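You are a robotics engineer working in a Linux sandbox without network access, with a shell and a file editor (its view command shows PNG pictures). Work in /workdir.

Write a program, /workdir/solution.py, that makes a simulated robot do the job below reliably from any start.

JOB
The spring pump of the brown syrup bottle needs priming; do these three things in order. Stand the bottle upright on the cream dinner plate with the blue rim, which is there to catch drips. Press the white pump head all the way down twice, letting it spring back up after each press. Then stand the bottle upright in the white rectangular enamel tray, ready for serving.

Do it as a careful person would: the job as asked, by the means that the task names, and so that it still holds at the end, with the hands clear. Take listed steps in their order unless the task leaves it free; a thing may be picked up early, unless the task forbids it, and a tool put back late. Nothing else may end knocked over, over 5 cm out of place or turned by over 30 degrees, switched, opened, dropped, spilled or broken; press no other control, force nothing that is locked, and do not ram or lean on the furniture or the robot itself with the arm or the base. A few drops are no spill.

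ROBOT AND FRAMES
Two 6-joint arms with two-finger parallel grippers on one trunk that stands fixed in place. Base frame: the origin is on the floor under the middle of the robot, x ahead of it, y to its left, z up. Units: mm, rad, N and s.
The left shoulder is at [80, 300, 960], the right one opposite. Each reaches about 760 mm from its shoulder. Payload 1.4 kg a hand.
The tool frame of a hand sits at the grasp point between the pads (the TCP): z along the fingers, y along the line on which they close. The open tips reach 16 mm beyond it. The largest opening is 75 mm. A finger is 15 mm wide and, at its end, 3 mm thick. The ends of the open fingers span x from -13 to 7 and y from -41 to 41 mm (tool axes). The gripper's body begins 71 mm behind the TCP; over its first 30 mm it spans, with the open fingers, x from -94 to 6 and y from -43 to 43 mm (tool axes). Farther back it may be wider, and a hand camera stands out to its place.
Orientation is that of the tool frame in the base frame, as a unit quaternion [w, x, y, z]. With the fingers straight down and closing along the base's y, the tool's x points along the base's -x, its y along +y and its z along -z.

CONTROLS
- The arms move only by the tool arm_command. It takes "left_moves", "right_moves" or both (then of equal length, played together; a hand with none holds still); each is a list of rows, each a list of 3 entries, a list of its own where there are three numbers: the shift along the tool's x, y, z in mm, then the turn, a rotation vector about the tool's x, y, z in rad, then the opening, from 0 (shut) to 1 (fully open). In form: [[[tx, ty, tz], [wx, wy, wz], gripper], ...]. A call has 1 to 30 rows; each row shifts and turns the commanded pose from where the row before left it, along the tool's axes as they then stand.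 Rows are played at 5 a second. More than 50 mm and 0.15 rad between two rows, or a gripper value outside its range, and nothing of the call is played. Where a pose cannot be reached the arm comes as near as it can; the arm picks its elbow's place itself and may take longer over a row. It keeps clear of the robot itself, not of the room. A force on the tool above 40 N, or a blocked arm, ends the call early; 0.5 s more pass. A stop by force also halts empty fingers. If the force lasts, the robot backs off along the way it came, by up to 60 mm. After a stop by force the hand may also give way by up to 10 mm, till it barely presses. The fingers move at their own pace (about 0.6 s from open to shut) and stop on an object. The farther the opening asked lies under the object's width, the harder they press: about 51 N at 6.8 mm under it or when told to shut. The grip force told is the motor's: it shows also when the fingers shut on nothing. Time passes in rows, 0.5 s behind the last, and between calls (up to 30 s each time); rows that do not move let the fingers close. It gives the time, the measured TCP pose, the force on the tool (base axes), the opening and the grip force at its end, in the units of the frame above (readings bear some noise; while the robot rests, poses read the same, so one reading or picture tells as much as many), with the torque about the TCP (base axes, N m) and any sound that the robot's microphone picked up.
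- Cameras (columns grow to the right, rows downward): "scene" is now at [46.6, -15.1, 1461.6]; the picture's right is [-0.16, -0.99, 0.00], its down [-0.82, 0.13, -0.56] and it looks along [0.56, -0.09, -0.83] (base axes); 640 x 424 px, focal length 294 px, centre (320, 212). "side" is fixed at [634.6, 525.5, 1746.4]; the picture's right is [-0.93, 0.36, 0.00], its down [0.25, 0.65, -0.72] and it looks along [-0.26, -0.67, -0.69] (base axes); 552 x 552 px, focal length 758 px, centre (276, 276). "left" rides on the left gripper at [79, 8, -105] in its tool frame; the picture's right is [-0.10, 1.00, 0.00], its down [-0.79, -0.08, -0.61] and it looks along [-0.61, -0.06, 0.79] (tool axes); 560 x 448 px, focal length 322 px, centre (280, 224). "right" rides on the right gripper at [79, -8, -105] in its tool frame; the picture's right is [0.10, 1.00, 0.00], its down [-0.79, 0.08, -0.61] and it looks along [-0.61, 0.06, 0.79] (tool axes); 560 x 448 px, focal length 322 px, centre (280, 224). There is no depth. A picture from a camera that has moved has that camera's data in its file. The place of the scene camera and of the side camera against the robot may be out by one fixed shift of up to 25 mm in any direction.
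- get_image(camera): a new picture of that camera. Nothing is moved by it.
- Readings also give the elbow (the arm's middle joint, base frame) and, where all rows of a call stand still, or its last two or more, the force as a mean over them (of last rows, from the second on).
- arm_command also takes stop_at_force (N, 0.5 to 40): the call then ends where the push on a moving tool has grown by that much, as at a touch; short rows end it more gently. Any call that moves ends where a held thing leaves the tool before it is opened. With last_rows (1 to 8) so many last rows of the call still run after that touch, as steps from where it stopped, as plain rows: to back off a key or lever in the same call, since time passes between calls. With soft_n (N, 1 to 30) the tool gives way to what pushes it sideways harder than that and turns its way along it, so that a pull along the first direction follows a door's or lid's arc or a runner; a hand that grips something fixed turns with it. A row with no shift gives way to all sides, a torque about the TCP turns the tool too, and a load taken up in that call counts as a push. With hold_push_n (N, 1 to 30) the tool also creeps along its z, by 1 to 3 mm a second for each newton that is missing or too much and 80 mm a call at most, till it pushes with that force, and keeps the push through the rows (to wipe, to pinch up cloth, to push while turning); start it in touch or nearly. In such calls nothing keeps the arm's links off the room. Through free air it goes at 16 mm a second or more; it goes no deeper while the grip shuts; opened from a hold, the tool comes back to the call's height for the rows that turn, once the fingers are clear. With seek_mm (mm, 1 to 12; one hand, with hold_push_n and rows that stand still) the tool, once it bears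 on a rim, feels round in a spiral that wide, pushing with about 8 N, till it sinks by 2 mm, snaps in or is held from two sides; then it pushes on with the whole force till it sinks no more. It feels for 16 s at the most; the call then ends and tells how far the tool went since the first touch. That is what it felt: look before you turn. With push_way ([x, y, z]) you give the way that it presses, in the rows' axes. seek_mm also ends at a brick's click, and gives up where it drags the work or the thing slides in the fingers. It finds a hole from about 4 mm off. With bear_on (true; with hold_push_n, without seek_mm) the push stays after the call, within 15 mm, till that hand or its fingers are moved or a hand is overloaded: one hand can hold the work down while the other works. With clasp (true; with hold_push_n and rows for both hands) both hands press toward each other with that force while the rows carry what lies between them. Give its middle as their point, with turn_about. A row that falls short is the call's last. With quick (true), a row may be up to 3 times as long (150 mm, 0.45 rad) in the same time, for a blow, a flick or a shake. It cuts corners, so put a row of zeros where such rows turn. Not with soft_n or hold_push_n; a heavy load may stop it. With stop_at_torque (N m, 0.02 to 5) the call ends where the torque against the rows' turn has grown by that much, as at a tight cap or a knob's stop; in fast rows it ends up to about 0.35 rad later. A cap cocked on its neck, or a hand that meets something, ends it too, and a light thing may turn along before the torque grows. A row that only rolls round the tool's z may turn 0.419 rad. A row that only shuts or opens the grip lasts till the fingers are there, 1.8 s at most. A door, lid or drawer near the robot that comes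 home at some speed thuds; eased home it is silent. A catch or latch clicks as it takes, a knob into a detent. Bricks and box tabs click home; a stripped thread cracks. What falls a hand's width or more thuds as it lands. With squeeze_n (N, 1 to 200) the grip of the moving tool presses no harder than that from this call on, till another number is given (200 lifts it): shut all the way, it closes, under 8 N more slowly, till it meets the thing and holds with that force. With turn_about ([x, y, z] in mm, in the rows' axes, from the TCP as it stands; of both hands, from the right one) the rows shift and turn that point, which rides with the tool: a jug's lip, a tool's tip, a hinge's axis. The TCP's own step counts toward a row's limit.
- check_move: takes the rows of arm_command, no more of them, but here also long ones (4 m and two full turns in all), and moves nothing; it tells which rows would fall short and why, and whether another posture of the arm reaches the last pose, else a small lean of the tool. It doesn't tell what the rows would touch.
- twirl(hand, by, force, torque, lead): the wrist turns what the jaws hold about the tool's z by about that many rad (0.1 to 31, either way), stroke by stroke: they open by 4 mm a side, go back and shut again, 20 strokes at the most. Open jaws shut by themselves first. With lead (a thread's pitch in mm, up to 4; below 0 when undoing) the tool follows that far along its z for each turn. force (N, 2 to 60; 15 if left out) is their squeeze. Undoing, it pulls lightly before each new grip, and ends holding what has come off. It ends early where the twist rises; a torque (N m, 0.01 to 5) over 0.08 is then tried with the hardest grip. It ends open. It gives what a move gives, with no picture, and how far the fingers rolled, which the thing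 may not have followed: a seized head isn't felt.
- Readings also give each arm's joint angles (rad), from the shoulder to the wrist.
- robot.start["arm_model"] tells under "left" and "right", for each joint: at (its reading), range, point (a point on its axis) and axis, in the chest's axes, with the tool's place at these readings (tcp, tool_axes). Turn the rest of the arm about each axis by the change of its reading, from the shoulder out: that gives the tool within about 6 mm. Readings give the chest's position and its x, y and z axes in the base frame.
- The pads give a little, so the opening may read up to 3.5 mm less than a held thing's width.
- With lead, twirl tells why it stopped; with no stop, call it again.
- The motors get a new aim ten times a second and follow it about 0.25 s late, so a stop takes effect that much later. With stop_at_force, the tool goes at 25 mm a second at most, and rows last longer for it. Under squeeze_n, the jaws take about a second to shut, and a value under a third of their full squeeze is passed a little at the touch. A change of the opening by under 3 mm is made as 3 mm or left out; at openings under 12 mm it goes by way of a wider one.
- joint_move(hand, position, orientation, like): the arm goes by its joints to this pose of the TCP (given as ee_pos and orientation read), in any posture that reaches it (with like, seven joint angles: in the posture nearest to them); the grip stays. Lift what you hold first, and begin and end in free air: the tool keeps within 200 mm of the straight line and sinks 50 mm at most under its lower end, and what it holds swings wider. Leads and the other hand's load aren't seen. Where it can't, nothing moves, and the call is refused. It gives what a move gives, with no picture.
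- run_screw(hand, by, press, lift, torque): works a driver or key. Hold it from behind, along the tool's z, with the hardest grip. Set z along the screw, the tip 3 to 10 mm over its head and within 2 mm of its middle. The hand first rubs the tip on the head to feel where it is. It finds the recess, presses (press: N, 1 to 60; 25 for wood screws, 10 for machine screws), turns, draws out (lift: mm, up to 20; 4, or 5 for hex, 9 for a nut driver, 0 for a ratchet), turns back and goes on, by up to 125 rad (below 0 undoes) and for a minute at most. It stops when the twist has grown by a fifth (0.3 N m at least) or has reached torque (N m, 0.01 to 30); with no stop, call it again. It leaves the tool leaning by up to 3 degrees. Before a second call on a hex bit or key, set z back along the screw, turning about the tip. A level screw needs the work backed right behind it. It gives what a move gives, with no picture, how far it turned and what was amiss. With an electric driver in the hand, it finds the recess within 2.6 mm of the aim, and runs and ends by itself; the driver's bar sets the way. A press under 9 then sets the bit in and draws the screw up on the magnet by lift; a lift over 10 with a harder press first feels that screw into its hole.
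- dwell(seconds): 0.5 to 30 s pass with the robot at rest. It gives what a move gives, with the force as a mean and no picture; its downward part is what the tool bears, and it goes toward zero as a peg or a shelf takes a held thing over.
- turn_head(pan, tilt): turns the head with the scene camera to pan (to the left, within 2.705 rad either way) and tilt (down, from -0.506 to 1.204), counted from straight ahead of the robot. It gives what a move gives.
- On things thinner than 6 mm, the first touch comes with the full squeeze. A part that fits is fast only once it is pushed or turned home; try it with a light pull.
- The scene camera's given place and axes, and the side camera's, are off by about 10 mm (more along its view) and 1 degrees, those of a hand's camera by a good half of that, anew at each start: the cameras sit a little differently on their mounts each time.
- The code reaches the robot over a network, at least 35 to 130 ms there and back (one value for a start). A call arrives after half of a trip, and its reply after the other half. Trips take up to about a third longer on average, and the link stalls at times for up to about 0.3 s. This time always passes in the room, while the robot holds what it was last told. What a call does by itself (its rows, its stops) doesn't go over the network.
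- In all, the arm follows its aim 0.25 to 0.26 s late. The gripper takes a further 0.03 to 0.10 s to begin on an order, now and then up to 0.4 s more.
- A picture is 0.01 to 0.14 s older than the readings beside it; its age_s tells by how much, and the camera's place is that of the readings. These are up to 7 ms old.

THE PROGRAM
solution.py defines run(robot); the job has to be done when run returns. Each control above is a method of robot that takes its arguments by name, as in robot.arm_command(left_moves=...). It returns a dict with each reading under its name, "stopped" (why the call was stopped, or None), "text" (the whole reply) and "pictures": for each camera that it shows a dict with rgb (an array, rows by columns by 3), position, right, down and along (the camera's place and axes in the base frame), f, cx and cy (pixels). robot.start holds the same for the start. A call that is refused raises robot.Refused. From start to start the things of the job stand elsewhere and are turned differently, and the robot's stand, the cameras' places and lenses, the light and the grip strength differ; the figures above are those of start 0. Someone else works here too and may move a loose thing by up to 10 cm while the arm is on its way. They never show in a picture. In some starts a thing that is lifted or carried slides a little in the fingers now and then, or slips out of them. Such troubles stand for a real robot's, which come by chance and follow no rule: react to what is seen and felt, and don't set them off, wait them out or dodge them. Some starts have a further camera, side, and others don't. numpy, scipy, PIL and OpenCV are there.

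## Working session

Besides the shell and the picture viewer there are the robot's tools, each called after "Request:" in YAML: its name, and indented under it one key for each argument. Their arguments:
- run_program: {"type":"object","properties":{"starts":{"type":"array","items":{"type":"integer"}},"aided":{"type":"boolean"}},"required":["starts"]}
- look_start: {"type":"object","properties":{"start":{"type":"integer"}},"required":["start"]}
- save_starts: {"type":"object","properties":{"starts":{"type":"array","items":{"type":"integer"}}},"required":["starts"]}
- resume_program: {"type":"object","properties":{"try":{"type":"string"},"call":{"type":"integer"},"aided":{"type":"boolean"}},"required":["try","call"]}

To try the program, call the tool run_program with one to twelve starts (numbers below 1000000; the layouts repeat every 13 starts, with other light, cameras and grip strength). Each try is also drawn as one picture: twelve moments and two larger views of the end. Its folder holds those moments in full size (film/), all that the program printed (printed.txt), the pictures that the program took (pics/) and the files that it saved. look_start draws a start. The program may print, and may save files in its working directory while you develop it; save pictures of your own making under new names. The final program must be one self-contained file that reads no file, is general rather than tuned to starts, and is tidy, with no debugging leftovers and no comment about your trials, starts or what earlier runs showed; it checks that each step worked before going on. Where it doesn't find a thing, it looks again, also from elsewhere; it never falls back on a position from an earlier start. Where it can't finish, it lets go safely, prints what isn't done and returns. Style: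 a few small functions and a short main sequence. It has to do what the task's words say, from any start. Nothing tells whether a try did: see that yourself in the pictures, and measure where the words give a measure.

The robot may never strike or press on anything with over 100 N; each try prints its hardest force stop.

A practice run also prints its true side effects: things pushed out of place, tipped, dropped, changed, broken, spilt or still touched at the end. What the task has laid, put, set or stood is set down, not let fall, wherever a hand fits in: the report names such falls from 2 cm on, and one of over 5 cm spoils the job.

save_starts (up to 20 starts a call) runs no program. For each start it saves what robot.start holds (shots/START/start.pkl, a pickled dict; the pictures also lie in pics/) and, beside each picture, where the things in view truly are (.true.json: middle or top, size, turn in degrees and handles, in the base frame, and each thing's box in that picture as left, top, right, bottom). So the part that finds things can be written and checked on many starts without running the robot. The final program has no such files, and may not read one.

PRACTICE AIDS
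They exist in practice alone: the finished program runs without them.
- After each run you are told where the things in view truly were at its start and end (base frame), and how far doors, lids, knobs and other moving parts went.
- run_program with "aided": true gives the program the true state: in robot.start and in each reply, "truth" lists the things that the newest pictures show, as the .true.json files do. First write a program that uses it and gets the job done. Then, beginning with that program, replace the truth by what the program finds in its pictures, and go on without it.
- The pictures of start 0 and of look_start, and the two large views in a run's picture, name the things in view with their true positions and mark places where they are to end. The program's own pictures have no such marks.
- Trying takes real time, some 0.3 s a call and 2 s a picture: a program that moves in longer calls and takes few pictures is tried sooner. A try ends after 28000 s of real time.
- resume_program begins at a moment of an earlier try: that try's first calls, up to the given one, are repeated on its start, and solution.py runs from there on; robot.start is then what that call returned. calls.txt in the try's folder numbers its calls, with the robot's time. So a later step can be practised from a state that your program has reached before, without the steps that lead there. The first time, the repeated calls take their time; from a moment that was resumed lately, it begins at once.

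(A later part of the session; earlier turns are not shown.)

```bash
cd /workdir && sed -n '8,48p' runs/016_start3/log.txt | cut -c1-170 | grep -v "dish\|true rel\|mount"
```

```text
  plan cost 2.2 right [14. 45. -5.] [ 558.7 -305.9  905. ] 188 relays
    6 r t 7.4 p [ 325.9 -105.4 1147. ] az 45 pi 20 err [ 0.3 -1.9  1.6] load 0.0 w 75.1   | true [485.0, 40.0, 977.0] tilt 0 yaw -147.0 pump -0.0
    8 r t 8.5 p [ 325.9 -105.4 1102. ] az 45 pi 20 err [ 1.5 -0.4  0.7] load 0.0 w 75.1   | true [485.0, 40.0, 977.0] tilt 0 yaw -147.0 pump -0.0
    9 r t 9.4 p [ 325.9 -105.4 1057. ] az 45 pi 20 err [ 1.8 -0.4  1.8] load 0.0 w 75.1   | true [485.0, 40.0, 977.0] tilt 0 yaw -147.0 pump -0.0
  sight 10 [215.7   4.5  -5.8] jump [27.2  2.8 19.2] lean [ 3.  -3.6] sunk -0.0 sup 0.62 (first 0.51) | true [485.0, 40.0, 977.0] tilt 0 yaw -147.0 pump -0.0
  held [17.5  0.   0. ] score 1.67
  offset [16.7 21.   6. ]
    12 r t 12.5 p [ 351.8  -78.  1055.5] az 45 pi 19 err [ 0.8 -2.6  2.9] load 0.0 w 75.1   | true [485.0, 40.0, 977.0] tilt 0 yaw -147.0 pump -0.0
    13 r t 13.4 p [ 377.6  -50.6 1054.1] az 45 pi 17 err [-2.3 -2.8 -4.1] load 0.0 w 75.1   | true [485.0, 40.0, 977.0] tilt 0 yaw -147.0 pump -0.0
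    14 r t 14.3 p [ 403.4  -23.1 1052.6] az 45 pi 16 err [-2.2 -3.4 -3.1] load 0.0 w 75.1   | true [485.0, 40.0, 977.0] tilt 0 yaw -147.0 pump -0.0
    15 r t 15.3 p [ 429.3    4.3 1051.2] az 45 pi 14 err [-2.1 -3.6 -3.1] load 0.0 w 75.1   | true [485.0, 40.0, 977.0] tilt 0 yaw -147.0 pump -0.0
  sight 16 [67.5 -6.2  7.9] jump [-1.9 -5.7  4.4] lean [-0.9 -1.3] sunk -0.0 sup 0.61 (first 0.32) | true [485.0, 40.0, 977.0] tilt 0 yaw -147.0 pump -0.0
    17 r t 17.1 p [ 446.5   17.1 1055.2] az 45 pi 14 err [-2.2 -2.6 -2.4] load 0.0 w 75.1   | true [485.0, 40.0, 977.0] tilt 0 yaw -147.0 pump -0.0
    18 r t 17.9 p [ 463.7   30.  1059.1] az 45 pi 14 err [-0.9 -2.1  1.5] load 0.0 w 75.1   | true [485.0, 40.0, 977.0] tilt 0 yaw -147.0 pump -0.0
  sight 19 [22.8 -2.8 -2.6] jump [ 0.5 -3.2  1.9] lean [-0.6 -1.3] sunk -0.0 sup 0.57 (first 0.57) | true [485.0, 40.0, 977.0] tilt 0 yaw -147.0 pump -0.0
    20 r t 19.4 p [ 481.8   44.1 1056.5] az 45 pi 14 err [-1.2 -2.4  1.8] load 0.0 w 75.1   | true [485.0, 40.0, 977.0] tilt 0 yaw -147.0 pump -0.0
  sight 21 [-3.8 -1.8 -0.8] jump [-3.3 -2.4 -1. ] lean [ 0.5 -0.5] sunk -0.0 sup 0.59 (first 0.59) | true [485.0, 40.0, 977.0] tilt 0 yaw -147.0 pump -0.0
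    22 r t 20.5 p [ 480.3   40.1 1055.8] az 45 pi 14 err [1.4 0.1 2.8] load 0.0 w 75.1   | true [485.0, 40.0, 977.0] tilt 0 yaw -147.0 pump -0.0
  sight 23 [-5.7 -1.5 -2.2] jump [-1.3 -1.6 -1.9] lean [ 1.3 -0.8] sunk -0.0 sup 0.57 (first 0.57) | true [485.0, 40.0, 977.0] tilt 0 yaw -147.0 pump -0.0
    24 r t 21.6 p [ 477.3   35.  1053.6] az 45 pi 14 err [ 1.4  2.  -5. ] load 0.0 w 75.1   | true [485.0, 40.0, 977.0] tilt 0 yaw -147.0 pump -0.0
  sight 25 [-0.1 -1.9  8.4] jump [ 2.2 -1.2 -0.4] lean [ 0.9 -0.8] sunk -0.0 sup 0.57 (first 0.57) | true [485.0, 40.0, 977.0] tilt 0 yaw -147.0 pump -0.0
    26 r t 22.6 p [ 478.6   33.6 1062. ] az 45 pi 14 err [ -0.9   1.1 -11.1] load 0.0 w 75.1   | true [485.0, 40.0, 977.0] tilt 0 yaw -147.0 pump -0.0
  sight 27 [ 6.6 -0.8  8.6] jump [ 5.4 -0.4  2.4] lean [-0.5 -0.8] sunk -0.0 sup 0.56 (first 0.56) | true [485.0, 40.0, 977.0] tilt 0 yaw -147.0 pump -0.0
    28 r t 23.8 p [ 483.9   37.7 1070.6] az 45 pi 14 err [-1.1  0.2 -2.3] load 0.0 w 75.1   | true [485.0, 40.0, 977.0] tilt 0 yaw -147.0 pump -0.0
  sight 29 [ -2.9  -0.1 -10.5] jump [-2.4 -1.1 -2.3] lean [-0.1 -0.1] sunk -0.0 sup 0.60 (first 0.60) | true [485.0, 40.0, 977.0] tilt 0 yaw -147.0 pump -0.0
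    30 r t 24.9 p [ 481.9   35.5 1060. ] az 45 pi 14 err [-0.6  1.5  3. ] load 0.0 w 75.1   | true [485.0, 40.0, 977.0] tilt 0 yaw -147.0 pump -0.0
  sight 31 [-2.4 -0.4 -5.7] jump [-0.2 -0.7 -1.3] lean [ 0.4 -0. ] sunk -0.0 sup 0.63 (first 0.63) | true [485.0, 40.0, 977.0] tilt 0 yaw -147.0 pump -0.0
    32 r t 26.7 p [ 481.9   35.5 1060. ] az 45 pi 14 err [-0.3  1.4  3.3] load 0.0 w 34.7   | true [485.0, 40.0, 977.0] tilt 0 yaw -147.0 pump -0.0
    33 r t 27.6 p [ 481.9   35.5 1077.3] az 45 pi 14 err [ -0.7   1.5 -13.2] load -0.3 w 34.7   | true [484.0, 40.0, 977.0] tilt 0 yaw -147.0 pump -0.0
    34 r t 28.4 p [ 481.9   35.5 1078.1] az 45 pi 14 err [ -0.5   1.3 -13.5] load 0.8 w 34.7   | true [484.0, 40.0, 977.0] tilt 0 yaw -147.0 pump -0.0
    35 r t 29.2 p [ 481.9   35.5 1078.6] az 45 pi 14 err [ -0.2   1.1 -13.7] load 1.8 w 34.7   | true [484.0, 40.0, 977.0] tilt 0 yaw -148.0 pump -0.0
    36 r t 30.1 p [ 481.9   35.5 1078.9] az 45 pi 14 err [ -0.5   1.3 -13.2] load 2.8 w 34.7   | true [484.0, 39.0, 977.0] tilt 0 yaw -148.0 pump -0.0
    37 r t 30.9 p [ 481.9   35.5 1079.7] az 45 pi 14 err [  0.    1.  -13.5] load 3.9 w 34.7   | true [484.0, 39.0, 977.0] tilt 0 yaw -148.0 pump -0.0
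    38 r t 31.8 p [ 481.9   35.5 1080.2] az 45 pi 14 err [  0.1   1.2 -12.9] load 4.9 w 34.7   | true [484.0, 39.0, 977.0] tilt 0 yaw -147.0 pump -0.0
    39 r t 32.6 p [ 481.9   35.5 1081.3] az 45 pi 14 err [  1.    1.2 -11.7] load 5.9 w 34.7   | true [485.0, 40.0, 979.0] tilt 0 yaw -147.0 pump -0.0
    40 r t 33.5 p [ 481.9   35.5 1083.6] az 45 pi 14 err [ 2.4  3.  -7.1] load 6.8 w 34.7   | true [488.0, 42.0, 986.0] tilt 1 yaw -147.0 pump -0.0
    41 r t 34.3 p [ 481.9   35.5 1090.5] az 45 pi 14 err [3.8 4.2 1.8] load 7.3 w 34.7   | true [491.0, 46.0, 1001.0] tilt 3 yaw -147.0 pump -0.0
    42 r t 35.2 p [ 481.9   35.5 1106.3] az 45 pi 14 err [4.9 5.5 2.3] load 7.2 w 34.7   | true [493.0, 47.0, 1018.0] tilt 3 yaw -147.0 pump -0.0
```

```bash
cd /workdir && wc -l vis.py scene.py arm.py plan.py job.py dev.py && cat build.sh && cat vis.py
```

```text
  286 vis.py
  162 scene.py
  145 arm.py
  102 plan.py
  228 job.py
   47 dev.py
  970 total
#!/bin/bash
cd /workdir
if [ "$1" = final ]; then cat vis.py scene.py arm.py plan.py job.py | grep -v '# DEV' > solution.py; else cat vis.py dev.py scene.py arm.py plan.py job.py > solution.py; fi
python3 -m py_compile solution.py && wc -l solution.py
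from collections import namedtuple

import cv2
import numpy as np
from scipy.spatial.transform import Rotation as Rot

UP = np.array([0.0, 0.0, 1.0])
COUNTER = 900.0


def unit(v):
    return v / np.linalg.norm(v, axis=-1, keepdims=True)


def heading(az):
    return np.stack([np.cos(az), np.sin(az), 0 * az], -1)


def bearing(v):
    return np.arctan2(v[..., 1], v[..., 0])


def wrap(angle):
    return (angle + np.pi) % (2 * np.pi) - np.pi


def rotation(order, *angles):
    angles = np.stack(np.broadcast_arrays(*angles), -1)
    return Rot.from_euler(order, angles.reshape(-1, len(order))).as_matrix().reshape(*angles.shape[:-1], 3, 3)


def leaning(lean):
    return Rot.from_rotvec([lean[0], lean[1], 0]).as_matrix()


def grid(*ranges):
    return np.stack(np.meshgrid(*ranges, indexing="ij"), -1).reshape(-1, len(ranges))


def ramp(v, lo, hi):
    return np.clip((v - lo) / (hi - lo), 0, 1).astype(np.float32)


def blur(img, sigma):
    return cv2.GaussianBlur(img.astype(np.float32), (0, 0), sigma)


class View:
    """A picture with the place of its camera."""

    def __init__(self, pic):
        self.rgb = np.asarray(pic["rgb"], np.float32)
        self.place = np.array(pic["position"], float)
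        self.axes = np.array([pic["right"], pic["down"], pic["along"]], float).T
        self.f, self.centre = pic["f"], np.array([pic["cx"] - 0.5, pic["cy"] - 0.5])
        self.hidden = np.zeros(self.rgb.shape[:2], np.uint8)

    def pixels(self, points):
        d = (points - self.place) @ self.axes
        return self.centre + self.f * d[..., :2] / np.maximum(d[..., 2:], 1.0)

    def hide(self, points):
        """Leave out the part of the picture that a body with these corners covers."""
        corners = np.clip(self.pixels(points), -3000, 3000).round().astype(np.int32)
        cv2.fillConvexPoly(self.hidden, cv2.convexHull(corners), 1)

    def visible(self, img):
        img = img.copy()
        img[self.hidden > 0] = np.nan
        return img


def sample(img, px):
    """Values of img at the pixels px; NaN outside of the picture."""
    flat = px.reshape(-1, 2).astype(np.float32)
    padded = np.resize(flat, (len(flat) // 1024 + 1, 1024, 2))
    out = cv2.remap(img, padded, None, cv2.INTER_LINEAR, borderValue=(np.nan,) * 4)
    return out.reshape(-1, *img.shape[2:])[:len(flat)].reshape(*px.shape[:-1], *img.shape[2:])


def edge_profiles(tone, strokes, reach):
    """Edge strength at each whole-pixel offset across short strokes (strokes x points x 2)."""
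    along = unit(np.gradient(strokes, axis=1) + 1e-9)
    across = along[..., ::-1] * [1, -1]
    offsets = np.arange(-reach - 1, reach + 2)
    values = sample(tone, strokes[:, :, None] + across[:, :, None] * offsets[:, None])
    step = values[:, :, 2:] - values[:, :, :-2]
    strength = np.linalg.norm(step.mean(1), axis=-1) - 0.5 * np.linalg.norm(step.std(1), axis=-1)
    return np.maximum(strength, 0), across


def fit_outline(tone, outline, x, spread, prior=None, reaches=(8, 4)):
    """Shift the parameters x until the strokes of outline(x) lie on edges; also gives the share that does."""
    rng = np.random.default_rng(0)
    x, spread = np.array(x, float), np.array(spread, float)
    prior = prior or (lambda xs: 0)
    cov = np.diag(spread ** 2)
    for reach in reaches:
        strokes = outline(x)
        strength, across = edge_profiles(tone, strokes, reach)
        seen = np.isfinite(strength).any(1)
        gain = np.nan_to_num(strength / (strength + 0.12))
        gain -= np.where(np.isfinite(strength), 0, -gain.mean(1, keepdims=True))
        slope = np.array([((outline(x + d) - strokes) * across).sum(-1).mean(1) * 100
                          for d in np.diag(spread / 100)]) / spread[:, None]
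        mean, rows = np.zeros(len(x)), np.arange(len(strokes))
        for _ in range(9):
            tries = rng.multivariate_normal(mean, cov, 2500)
            at = np.clip(tries @ slope + reach, 0, 2 * reach - 1e-6)
            low = at.astype(int)
            fits = gain[rows, low] * (low + 1 - at) + gain[rows, low + 1] * (at - low)
            best = np.argsort(fits.sum(1) - prior(x + tries))[-60:]
            mean, cov = tries[best].mean(0), 1.5 * np.cov(tries[best].T)
        x, cov = x + mean, np.diag((spread / 4) ** 2)
    return x, fits[best[-1]][seen].mean() if seen.any() else 0.0


def tone_of(rgb):
    return blur(np.log(rgb + 25), 0.6)


def polyline(corners, pieces, points=7):
    """Strokes along straight lines between corners, pieces[i] of them on line i."""
    corners = np.asarray(corners, float)
    return np.concatenate([a + (b - a) * ((np.arange(n)[:, None] + np.linspace(0.08, 0.92, points)) / n)[..., None]
                           for a, b, n in zip(corners, corners[1:], pieces)])


FINGER_OUTLINE = [(-38, 37.5, -29.6), (-5.7, 37.5, 16.6), (6, 37.5, 16), (6, 39.6, 17), (6, 44.5, -10.5), (6, 54, -34)]


def find_mount(pictures, place, axes):
    """The hand camera's place in the tool frame, from the open fingers, which all its pictures share."""
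    view = View(pictures[0])
    view.place, view.axes = place, axes
    tone = np.mean([tone_of(View(p).rgb) for p in pictures], 0)
    half = polyline(FINGER_OUTLINE, (4, 1, 0, 3, 2))
    fingers = np.concatenate([half, half * [1, -1, 1]])

    def outline(x):
        return view.pixels((fingers - place - x[:3]) @ Rot.from_rotvec(x[3:]).as_matrix() + place)

    shifts = grid(*[np.arange(-18, 18.1, 1.2)] * 3)
    strokes = outline(np.zeros(6))
    across = unit(np.gradient(strokes, axis=1))[:, ::3, ::-1] * [1, -1] * np.repeat([1, -1], len(half))[:, None, None]
    px = view.pixels(fingers[:, ::3] - shifts[:, None, None])
    grey = blur(tone.mean(2), 1.0)
    rise = np.nan_to_num(sample(grey, px + 2 * across) - sample(grey, px - 2 * across)).mean(2)
    best = shifts[np.clip(rise, -0.1, 0.3).sum(1).argmax()]
    x, support = fit_outline(tone, outline, [*best, 0, 0, 0], [1, 1, 1, 0.006, 0.006, 0.006],
                             lambda xs: 0.1 * ((xs[:, 3:] / 0.01) ** 2).sum(1), (5, 3))
    log("  mount", x[:3], "sup %.2f" % support)  # DEV
    return place + x[:3], Rot.from_rotvec(x[3:]).as_matrix() @ axes


BODY, NECK, COLLAR, HEAD, STEM = 40.0, 15.8, 18.0, 15.6, 4.9
SHOULDER, NECK_FOOT, COLLAR_FOOT, COLLAR_TOP, HEAD_FOOT, HEAD_TOP = 111.6, 135.9, 141.0, 154.0, 177.6, 188.7
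SPOUT_HEIGHT, SPOUT_RADIUS, NOZZLE, LABEL_SPAN, STROKE = 184.0, 4.5, 105.0, 1.1, 16.0
GRIP = 147.0


def brownness(rgb):
    soft = blur(rgb, 0.8) + 4
    red = np.log(soft[..., 0] / soft[..., 1])
    return ramp(red, -0.15, 0.32) * ramp(red, 1.2, 0.65) * ramp(soft.mean(2), 95, 55)


def paleness(rgb, white):
    soft = blur(rgb, 0.8) + 4
    return ramp(np.log(soft.max(2) / soft.min(2)), 0.3, 0.15) * ramp(soft.mean(2), 0.6 * white, white)


def on_bottle(view, feet, marks, lean=(0, 0)):
    """Pixels of marks (radius, angle from the side facing the camera, height) on bottles with these feet."""
    turn = leaning(lean)
    az = bearing((view.place - feet) @ turn)
    return view.pixels(feet[:, None] + (marks[:, :1] * heading(az[:, None] + marks[:, 1]) + marks[:, 2:] * UP) @ turn.T)


def mean_seen(values, missing):
    """Mean over the last axis, with a neutral value for what is not in view."""
    return np.where(np.isnan(values), missing, values).mean(-1)


def search_bottle(view, feet, white=None, lean=(0, 0)):
    """Of the given places for the bottle's foot, the one that looks most like it, and how much.

    white is the brightness of the pump in this camera; without it the glass alone counts."""
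    brown, pale = view.visible(brownness(view.rgb)), view.visible(paleness(view.rgb, white or 255))
    grey = view.visible(blur(np.log(view.rgb.mean(2) + 25), 1.0))
    turns, sides = np.linspace(-1.2, 1.2, 5), [-1.45, 1.45]
    body, base = grid([BODY - 2], turns, [8, 35, 60, 85]), grid([BODY], turns, [1])
    shoulder = np.concatenate([grid([r], turns, [z]) for r, z in ((38, 101), (36, 112), (28, 121), (19, 130))])
    cap = np.concatenate([grid([COLLAR - 1], turns, [144, 151]), grid([HEAD - 1], turns[::2], [183]), [[STEM, 0, 168]]])
    flank = np.concatenate([grid([BODY], sides, [20, 50, 75, 100]), grid([31], sides, [121]), grid([22], sides, [130])])
    rim = np.concatenate([grid([r], sides, [z]) for r, z in ((COLLAR, 147), (STEM, 162), (STEM, 169), (HEAD, 183))])
    seam = grid([COLLAR], turns[1:4], [COLLAR_FOOT])
    out, up = np.array([3, 0, 0]), np.array([0, 0, 3])

    def score(part):
        def at(img, marks):
            return sample(img, on_bottle(view, part, marks, lean))
        glass = (0.6 * mean_seen(at(brown, body), 0.5) + mean_seen(at(brown, shoulder), 0.3)
                 - mean_seen(at(brown, flank + 2 * out), 0.4)
                 + 0.7 * mean_seen(ramp(abs(at(grey, flank + out) - at(grey, flank - out)), 0, 0.5), 0.3)
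                 + 0.5 * mean_seen(ramp(at(grey, base + out - up) - at(grey, base - out + up), 0, 0.8), 0.4))
        if white is None:
            return glass
        return (glass + mean_seen(at(pale - brown, cap), 0)
                + 0.7 * mean_seen(ramp(abs(at(grey, rim + out) - at(grey, rim - out)), 0, 0.3), 0)
                + 0.4 * mean_seen(ramp(at(grey, seam + up) - at(grey, seam - up), 0, 0.6), 0))

    scores = np.concatenate([score(part) for part in np.array_split(feet, len(feet) // 8000 + 1)])
    return feet[scores.argmax()], scores.max()


def bottle_strokes(eye, sunk):
    """The bottle's edges in its own frame as they lie for eye, with the pump head sunk by so much."""
    far, az = np.hypot(eye[0], eye[1]), bearing(eye)
    low, top = HEAD_FOOT - sunk, HEAD_TOP - sunk

    def flanks(start, end, pieces):
        r, z = np.moveaxis(polyline([start, end], [pieces]), -1, 0)
        turn = np.arccos(np.clip((r + (start[0] - end[0]) / (end[1] - start[1]) * (z - eye[2])) / far, -0.9, 0.9))
        return [r[..., None] * heading(az + side * turn) + z[..., None] * UP for side in (-1, 1)]

    def arc(r, z, middle):
        return [r * heading(az + polyline([[middle - 1.2], [middle + 1.2]], [3])[..., 0]) + z * UP]

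    return np.concatenate(
        flanks((BODY, 10), (BODY, 106), 5) + flanks((35, 116.6), (17, 134.7), 2)
        + flanks((COLLAR, COLLAR_FOOT), (COLLAR, COLLAR_TOP), 2) + flanks((STEM, COLLAR_TOP), (STEM, low), 2)
        + flanks((HEAD, low), (HEAD, top), 2) + arc(BODY, 1, 0) + arc(COLLAR, COLLAR_FOOT, 0)
        + [stroke for r, z in ((COLLAR, COLLAR_TOP), (HEAD, low), (HEAD, top)) for middle in (0, np.pi)
           for stroke in arc(r, z, middle)])


def in_sight(strokes, eye, sunk):
    """Which of the bottle's strokes the bottle itself does not hide from eye."""
    heights = np.repeat([SHOULDER, NECK_FOOT, COLLAR_FOOT, COLLAR_TOP, HEAD_FOOT - sunk, HEAD_TOP - sunk], 2)
    radii = [BODY, BODY, NECK, NECK, NECK, COLLAR, COLLAR, STEM, STEM, HEAD, HEAD, 0]
    rays = strokes[:, 1::2, None] + unit(eye - strokes[:, 1::2, None]) * np.arange(2, 90, 2)[:, None]
    return (np.hypot(rays[..., 0], rays[..., 1]) > np.interp(rays[..., 2], heights, radii) - 0.7).all((1, 2))


Fit = namedtuple("Fit", "collar lean sunk support")


def fit_bottle(view, collars, slack, lean=(0, 0), sunk=None):
    """From guesses of the collar's place, the best fit; the lean is free by slack, the head if sunk is given."""
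    def posed(x):
        turn = leaning(x[3:5])
        foot = x[:3] - GRIP * turn[:, 2]
        return foot, turn, turn.T @ (view.place - foot)

    def fit(x):
        eye = posed(x)[2]
        shown = in_sight(bottle_strokes(eye, x[5]), eye, x[5])

        def outline(x):
            foot, turn, eye = posed(x)
            return view.pixels(foot + bottle_strokes(eye, x[5])[shown] @ turn.T)
        x, support = fit_outline(tone, outline, x, [5, 5, 4, 0.04, 0.04, 1e-3 if sunk is None else 3],
                                 lambda xs: 0.2 * (((xs[:, 3:5] - lean) / slack) ** 2).sum(1), (12, 7, 4))
        return Fit(x[:3], x[3:5], x[5], support)

    tone = view.visible(tone_of(view.rgb))
    return max((fit(np.array([*collar, *lean, sunk or 0])) for collar in collars), key=lambda found: found.support)


def find_spout(view, foot):
    """The spout's azimuth, from the pale bar itself and from the label, which is on the same side."""
    azimuths, turns = np.radians(np.arange(-180, 180, 2)), np.linspace(-1.25, 1.25, 21)
    marks = on_bottle(view, foot[None], grid([BODY - 1], turns, np.arange(30, 86, 5)))
    label = ramp(mean_seen(sample(1 - brownness(view.rgb), marks).reshape(len(turns), -1), 0.45), 0.2, 0.7) - 0.5
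    off_label = abs(wrap(bearing(view.place - foot) + turns - azimuths[:, None]))
    agreement = (ramp(off_label, LABEL_SPAN + 0.15, LABEL_SPAN - 0.15) * label).mean(1)
    head = foot + SPOUT_HEIGHT * UP
    bars = view.pixels(head + heading(azimuths)[:, None] * np.linspace(24, 100, 24)[:, None])
    reach = int(view.f * SPOUT_RADIUS / np.linalg.norm(head - view.place) + 1.5)
    strength = np.nan_to_num(edge_profiles(tone_of(view.rgb), bars.reshape(-1, 12, 2), reach)[0])
    edges = (strength / (strength + 0.15)).reshape(len(azimuths), 2, -1).mean(1)
    pale = mean_seen(sample(paleness(view.rgb, 150), bars), 0)
    score = 3 * agreement + pale + edges[:, :reach].max(1) + edges[:, reach + 1:].max(1)
    log_curve(score)  # DEV
    return azimuths[score.argmax()]
```

```bash
cd /workdir && cat scene.py arm.py
```

```text
class Setback(Exception):
    """A step did not work; it may be tried again."""


CELL = 5.0
MAP_X, MAP_Y = np.arange(250, 901, CELL), np.arange(-700, 701, CELL)
MAP = grid(MAP_X, MAP_Y).reshape(len(MAP_X), len(MAP_Y), 2)
HEAD_POSES = [(0.0, 0.85), (0.0, 0.7), (-0.35, 0.85), (0.35, 0.85), (0.0, 1.0)]


def at_height(xy, z):
    return np.concatenate([xy, np.full((*np.shape(xy)[:-1], 1), z)], -1)


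def top_view(view, img, height):
    return sample(view.visible(img), view.pixels(at_height(MAP, height)))


def roughness(view):
    """How speckled the picture is; about 1 on the counter's stone."""
    grey = blur(np.log(view.rgb.mean(2) + 25), 0.7)
    spread = np.sqrt(blur((grey - blur(grey, 2.0)) ** 2, 1.5))
    return spread / np.nanpercentile(top_view(view, spread, COUNTER), 65)


def bare_stone(view):
    """Where on the map the counter is speckled and of its own hue, less the strip that may be its front face."""
    tone = np.log(view.rgb + 25)
    specks = blur(abs(tone - cv2.medianBlur(tone, 5)).mean(2), 1.5)
    specks = top_view(view, specks, COUNTER)
    hue = top_view(view, blur(tone - tone.mean(2, keepdims=True), 2.5), COUNTER)
    speckled = specks > 0.4 * np.nanpercentile(specks, 65)
    stone = speckled & (np.linalg.norm(hue - np.median(hue[speckled], 0), axis=-1) < 0.17)
    stone = blur(stone, 1.5) > 0.5
    return stone & np.roll(stone, 5, 0)


class Dish:
    """A shallow dish whose rim is a rectangle with round corners; a plate is all corner."""

    def __init__(self, name, length, width, corner, rim, floor):
        self.name, self.half, self.corner = name, np.array([length, width]) / 2 - corner, corner
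        self.rim, self.floor, self.round = COUNTER + rim, COUNTER + floor, not self.half.any()
        self.middle, self.yaw = None, 0.0

    def beyond(self, offsets, yaw):
        """How far points at these offsets from the middle lie outside of the rim."""
        d = abs(offsets @ rotation("Z", yaw)[:2, :2]) - self.half
        return np.linalg.norm(np.maximum(d, 0), axis=-1) + np.minimum(d.max(-1), 0) - self.corner

    def distance(self, points):
        return self.beyond(points[..., :2] - self.middle[:2], self.yaw)

    def strokes(self):
        """The rim, and the foot of the walls where they are upright."""
        if self.round:
            return self.corner * heading(polyline([[0], [2 * np.pi]], [20])[..., 0])
        (a, b), c = self.half, self.corner
        two = polyline([(-a, b + c, 0), (a, b + c, 0), (a + c, b, 0), (a + c, -b, 0)], (6, 0, 4))
        rim = np.concatenate([two, -two])
        return np.concatenate([rim, rim * FOOT_SIZE - (self.rim - COUNTER - FOOT_Z) * UP])

    def guesses(self, view, count=8):
        """Places and turns at which a plain pale patch has the dish's shape, after the one it last had."""
        plain = ramp(roughness(view), 0.75, 0.35) * ramp(blur(view.rgb.min(2), 1.0), 45, 80)
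        plain = top_view(view, plain, self.rim) - 0.5
        span, yaws = np.arange(-190, 191, CELL), np.radians(np.arange(0, 1 if self.round else 180, 5))

        def mean_over(part):
            total, seen = (cv2.filter2D(img, -1, part / part.sum(), borderType=0)
                           for img in (np.nan_to_num(plain), np.isfinite(plain).astype(np.float32)))
            return total / np.maximum(seen, 0.6)

        beyonds = [self.beyond(grid(span, span), yaw).reshape(len(span), -1) for yaw in yaws]
        scores = np.array([mean_over(beyond < -8) - mean_over(abs(beyond - 16) < 10) for beyond in beyonds])
        scores[:, (MAP[..., 0] > 760) | (abs(MAP[..., 1]) > 580)] = -1
        if self.middle is not None:
            i, j = abs(MAP_X - self.middle[0]).argmin(), abs(MAP_Y - self.middle[1]).argmin()
            yield self.middle[:2], self.yaw, scores[abs(np.sin(yaws - self.yaw)).argmin(), i, j]
        for _ in range(count):
            k, i, j = np.unravel_index(scores.argmax(), scores.shape)
            yield MAP[i, j], yaws[k], scores[k, i, j]
            scores[abs(np.sin(yaws - yaws[k])) < 0.3, max(i - 7, 0):i + 8, max(j - 7, 0):j + 8] = -1

    def find(self, view):
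        """Fit the rim (place, size, turn) at each guess and keep the best; False if none is good."""
        def outline(x):
            return view.pixels(at_height(x[:2], self.rim) + x[2] * self.strokes() @ rotation("Z", x[3]).T)

        tone, finds = view.visible(tone_of(view.rgb)), []
        for middle, yaw, score in self.guesses(view):
            x, support = fit_outline(tone, outline, [*middle, 1, yaw], [6, 6, 0.03, 1e-4 if self.round else 0.04],
                                     lambda xs: 0.2 * ((xs[:, 2] - 1) / 0.03) ** 2, (7, 3))
            finds.append((support + 0.6 * score, support, x))
        quality, support, x = max(finds, key=lambda found: found[0])
        log("  dish", self.name, x[:2], "k %.3f yaw %.0f sup %.2f q %.2f" % (x[2], np.degrees(x[3]), support, quality))  # DEV
        if quality < 0.75 or support < 0.5:
            return False
        self.middle, self.yaw = at_height(x[:2], self.floor), x[3]
        return True


class Counter:
    """What the scene camera shows: the two dishes, the bottle and the bare stone between them."""

    def __init__(self, robot):
        self.robot, self.head = robot, None
        self.plate, self.tray = Dish("plate", 224, 224, 112, 24, 5), Dish("tray", 280, 170, 12, 30, 7)
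        self.foot, self.spout, self.room, self.known_spots = None, 0.0, None, []

    def look(self):
        picture = self.robot.get_image(camera="scene")["pictures"]["scene"]
        keep("scene", picture)  # DEV
        return View(picture)

    def survey(self):
        for head in HEAD_POSES:
            if head != self.head:
                self.robot.turn_head(pan=head[0], tilt=head[1])
                self.head = head
            missing = self.read(self.look())
            if not missing:
                return
        raise Setback(f"the {missing} is not to be seen")

    def read(self, view):
        """Find everything in this view; gives the name of what is missing."""
        foot, score = search_bottle(view, grid(np.arange(300, 800, 5.0), np.arange(-620, 620, 4.0), [COUNTER]), 200)
        fit = fit_bottle(view, [foot + GRIP * UP], 0.02)
        log("  bottle", foot, "score %.2f sup %.2f" % (score, fit.support), "lean", np.degrees(fit.lean))  # DEV
        if score < 2.0 or fit.support < 0.42:
            return "upright bottle"
        foot = fit.collar - GRIP * leaning(fit.lean)[:, 2]
        self.spout = find_spout(view, foot)
        view.hide(np.concatenate([foot + r * heading(np.arange(0, 6.3, 0.4)) + z * UP
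                                  for r, z in ((BODY + 9, 0), (BODY + 9, SHOULDER), (HEAD + 9, HEAD_TOP))]))
        for dish in (self.plate, self.tray):
            if not dish.find(view):
                return dish.name
        floor = max([COUNTER] + [dish.floor for dish in (self.plate, self.tray) if dish.distance(foot) < 0])
        self.foot = view.place + (foot - view.place) * (floor - view.place[2]) / (foot[2] - view.place[2])
        if floor == COUNTER:
            self.known_spots.append(self.foot)
        self.room = CELL * cv2.distanceTransform(bare_stone(view).astype(np.uint8), cv2.DIST_L2, 5)
        log_survey(self)  # DEV
        return None

    def free_spots(self):
        """Places on the counter for handing the bottle on, and the room round each."""
        spots = np.vstack([at_height(MAP[::5, ::5].reshape(-1, 2), COUNTER), *self.known_spots])
        room = np.append(self.room[::5, ::5].ravel(), [70.0] * len(self.known_spots))
        room = np.min([room, self.plate.distance(spots), self.tray.distance(spots)], 0)
        return spots[room > 52], room[room > 52]

    def held_foot(self, near):
        """The foot of a bottle whose pump the hand hides, at the height of near; None if it is not seen."""
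        span = np.arange(-130, 131, 2.5)
        foot, score = search_bottle(self.look(), near + grid(span, span, [0]))
        log("  held", foot - near, "score %.2f" % score)  # DEV
        return foot if score > 1.1 else None


SIDE = {"left": 1.0, "right": -1.0}
UPPER_ARM, FOREARM, LINK = 264.0, 252.2, 74.0
WRIST = np.array([-44.0, 0.0, -166.3])
GIVE = np.array([0, 1 / 80, 1 / 80, 1 / 7.5, 1 / 7.5, 1 / 7.5]) / 1000  # of each joint, in rad per N mm
FINGER = np.array([(-38, 0, -30), (-6, 0, 17), (6, 0, 17), (12, 0, -55), (-38, 0, -71), (6, 3, 17), (12, 17, -40)])
FINGERTIP = np.array([6.0, 0.0, 16.0])


def tool_axes(az, pitch):
    """Fingers along the azimuth az, pitch below level, closing in the level."""
    return rotation("ZY", az, np.pi / 2 + pitch)


def arm_base(hand):
    return np.array([60.0, 300.0 * SIDE[hand], 960.0])


def joints_of(hand, p, axes):
    """Swing, shoulder, elbow and the wrist's pitch, yaw and roll; out of reach, the elbow is straight."""
    wrist = p + axes @ WRIST - arm_base(hand)
    m = rotation("Z", -bearing(wrist)) @ axes
    slope = np.arctan2(m[..., 0, 2], m[..., 2, 2]) % (2 * np.pi)
    r, z = np.hypot(wrist[..., 0], wrist[..., 1]) - 20 - LINK * np.sin(slope), wrist[..., 2] - LINK * np.cos(slope)
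    elbow = np.arccos(np.clip((r * r + z * z - UPPER_ARM ** 2 - FOREARM ** 2) / (2 * UPPER_ARM * FOREARM), -1, 1))
    shoulder = np.arctan2(r, z) - np.arctan2(FOREARM * np.sin(elbow), UPPER_ARM + FOREARM * np.cos(elbow))
    return np.stack([bearing(wrist), shoulder, elbow, slope - shoulder - elbow,
                     -np.arcsin(m[..., 1, 2]), np.arctan2(m[..., 1, 0], m[..., 1, 1])], -1)


def pose_of(hand, q):
    slopes, lengths = np.cumsum(q[..., 1:4], -1), np.array([UPPER_ARM, FOREARM, LINK])
    r, z = 20 + np.sin(slopes) @ lengths, np.cos(slopes) @ lengths
    axes = rotation("Z", q[..., 0]) @ rotation("YXZ", slopes[..., 2], q[..., 4], q[..., 5])
    return arm_base(hand) + r[..., None] * heading(q[..., 0]) + z[..., None] * UP - axes @ WRIST, axes


def levers(hand, q):
    """The lever of an upright force at the TCP about each joint."""
    return (pose_of(hand, q[..., None, :] + 1e-4 * np.eye(6))[0][..., 2] - pose_of(hand, q)[0][..., 2:]) / 1e-4


def strain(q):
    """How near joints are to their limits: 0 when easy, 1 at a limit."""
    swing, shoulder, elbow, pitch, yaw, roll = np.moveaxis(q, -1, 0)
    return np.max([0 * swing, abs(swing) / 0.6 - 1.7, -shoulder / 0.5 - 1.4, np.cos(elbow) / 0.65 - 0.5, elbow / 0.4 - 6,
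                   abs(pitch - 0.24) / 0.4 - 2.75, abs(yaw) / 0.9 - 0.67, abs(roll) / 0.6 - 2.3], 0)


class Arm:
    """One arm: where it is to be, the load it bears, and what its camera has taught about its errors."""

    def __init__(self, robot, hand):
        self.robot, self.hand, self.reply = robot, hand, robot.start
        self.p, self.az, self.pitch, self.load = self.read("ee_pos"), 0.0, 0.0, 0.0
        self.offset, self.lean, self.skew, self.width = np.zeros(3), np.zeros(3), np.zeros(3), 0.0
        axes, view = Rot.from_quat(np.roll(self.read("orientation"), -1)).as_matrix(), View(robot.start["pictures"][hand])
        self.told_mount = self.mount = axes.T @ (view.place - self.p), axes.T @ view.axes
        self.open_pictures = [robot.start["pictures"][hand]]

    def read(self, name):
        return np.array(self.reply[f"{self.hand}_{name}"], float)

    def sag(self, p, axes):
        """The turn from the hand's axes as read to its true ones."""
        swing = rotation("Z", bearing(p + axes @ WRIST - arm_base(self.hand)))
        return swing @ leaning(self.lean) @ swing.swapaxes(-1, -2)

    def joints(self, p, az, pitch):
        axes = rotation("Z", az) @ leaning(self.skew) @ tool_axes(0, pitch)
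        return joints_of(self.hand, p, self.sag(p, axes).swapaxes(-1, -2) @ axes)

    def reaches(self, p, az, pitch):
        return strain(self.joints(p, az, pitch)) < 1

    def move(self, p, az=None, pitch=None):
        """Go to a pose, with each joint told so much more as the load bends it back."""
        az, pitch = self.az if az is None else az, self.pitch if pitch is None else pitch
        if not self.reaches(p, az, pitch):
            raise Setback(f"a pose is out of the {self.hand} arm's reach")
        q = self.joints(p, az, pitch)
        position, axes = pose_of(self.hand, q + GIVE * levers(self.hand, q) * self.load)
        try:
            self.reply = self.robot.joint_move(hand=self.hand, position=position.tolist(),
                                               orientation=np.roll(Rot.from_matrix(axes).as_quat(), 1).tolist(),
                                               like=self.read("joint angles").tolist())
        except self.robot.Refused as refusal:
            raise Setback(f"a move was refused ({refusal})")
        self.p, self.az, self.pitch = np.array(p), az, pitch
        log_move(self)  # DEV
        if self.reply["stopped"]:
            self.p, self.load = self.read("ee_pos"), 0.0
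            raise Setback(f"the {self.hand} arm was stopped ({self.reply['stopped']})")

    def go(self, p, pitch=None, step=50):
        """Move in a straight line."""
        start, first, count = self.p, self.pitch, int(np.linalg.norm(p - self.p) / step) + 1
        for share in np.arange(1, count + 1) / count:
            self.move(start + (p - start) * share, pitch=first if pitch is None else first + (pitch - first) * share)

    def bear(self, p, az=None, gain=1.0, step=14):
        """One step toward p against an unknown load, which is learned from how far the last step fell short."""
        height = self.read("ee_pos")[2]
        give = GIVE @ levers(self.hand, self.joints(self.p, self.az, self.pitch)) ** 2
        self.load += gain * (self.p[2] - height) / give
        self.move(at_height(p[:2], height + np.clip(p[2] - height, -step, step)), az)

    def relax(self):
        """Let go of the load gradually and stay at the height reached."""
        for self.load in np.linspace(self.load, 0, int(abs(self.load) / 5) + 2)[1:]:
            self.move(at_height(self.p[:2], self.read("ee_pos")[2]))

    def grip(self, opening):
        self.reply = self.robot.arm_command(**{f"{self.hand}_moves": [[[0, 0, 0], [0, 0, 0], opening]] * 3})
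        log_move(self)  # DEV
        return self.read("grip_width")

    def park(self):
        self.skew = np.zeros(3)
        self.move(np.array([330.0, 300.0 * SIDE[self.hand], 1310.0]), 0.0, 0.17)

    def learn_mount(self, picture=None):
        """Find the camera's place on the hand anew with one more picture of the open fingers."""
        if self.read("grip_width") > 74 and len(self.open_pictures) < 6:
            self.open_pictures.append(picture or self.robot.get_image(camera=self.hand)["pictures"][self.hand])
            if picture:
                self.mount = find_mount(self.open_pictures, *self.told_mount)

    def look(self):
        """A picture of the hand's camera, placed by the readings, and the hand's pose at that moment."""
        picture = self.robot.get_image(camera=self.hand)["pictures"][self.hand]
        self.learn_mount(picture)
        view = View(picture)
        axes = view.axes @ self.told_mount[1].T
        p = view.place - axes @ self.told_mount[0]
        axes = self.sag(p, axes) @ axes
        view.place, view.axes = p + axes @ self.mount[0], axes @ self.mount[1]
        for side in (1, -1):
            view.hide(p + ((FINGER + [0, self.read("grip_width") / 2, 0]) * [1, side, 1]) @ axes.T)
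        return view, p, axes

    def straighten(self, lean):
        """Take note that an upright thing seemed to lean so in the last picture."""
        self.lean = self.lean - rotation("Z", -self.joints(self.p, self.az, self.pitch)[0]) @ [*lean, 0]
```

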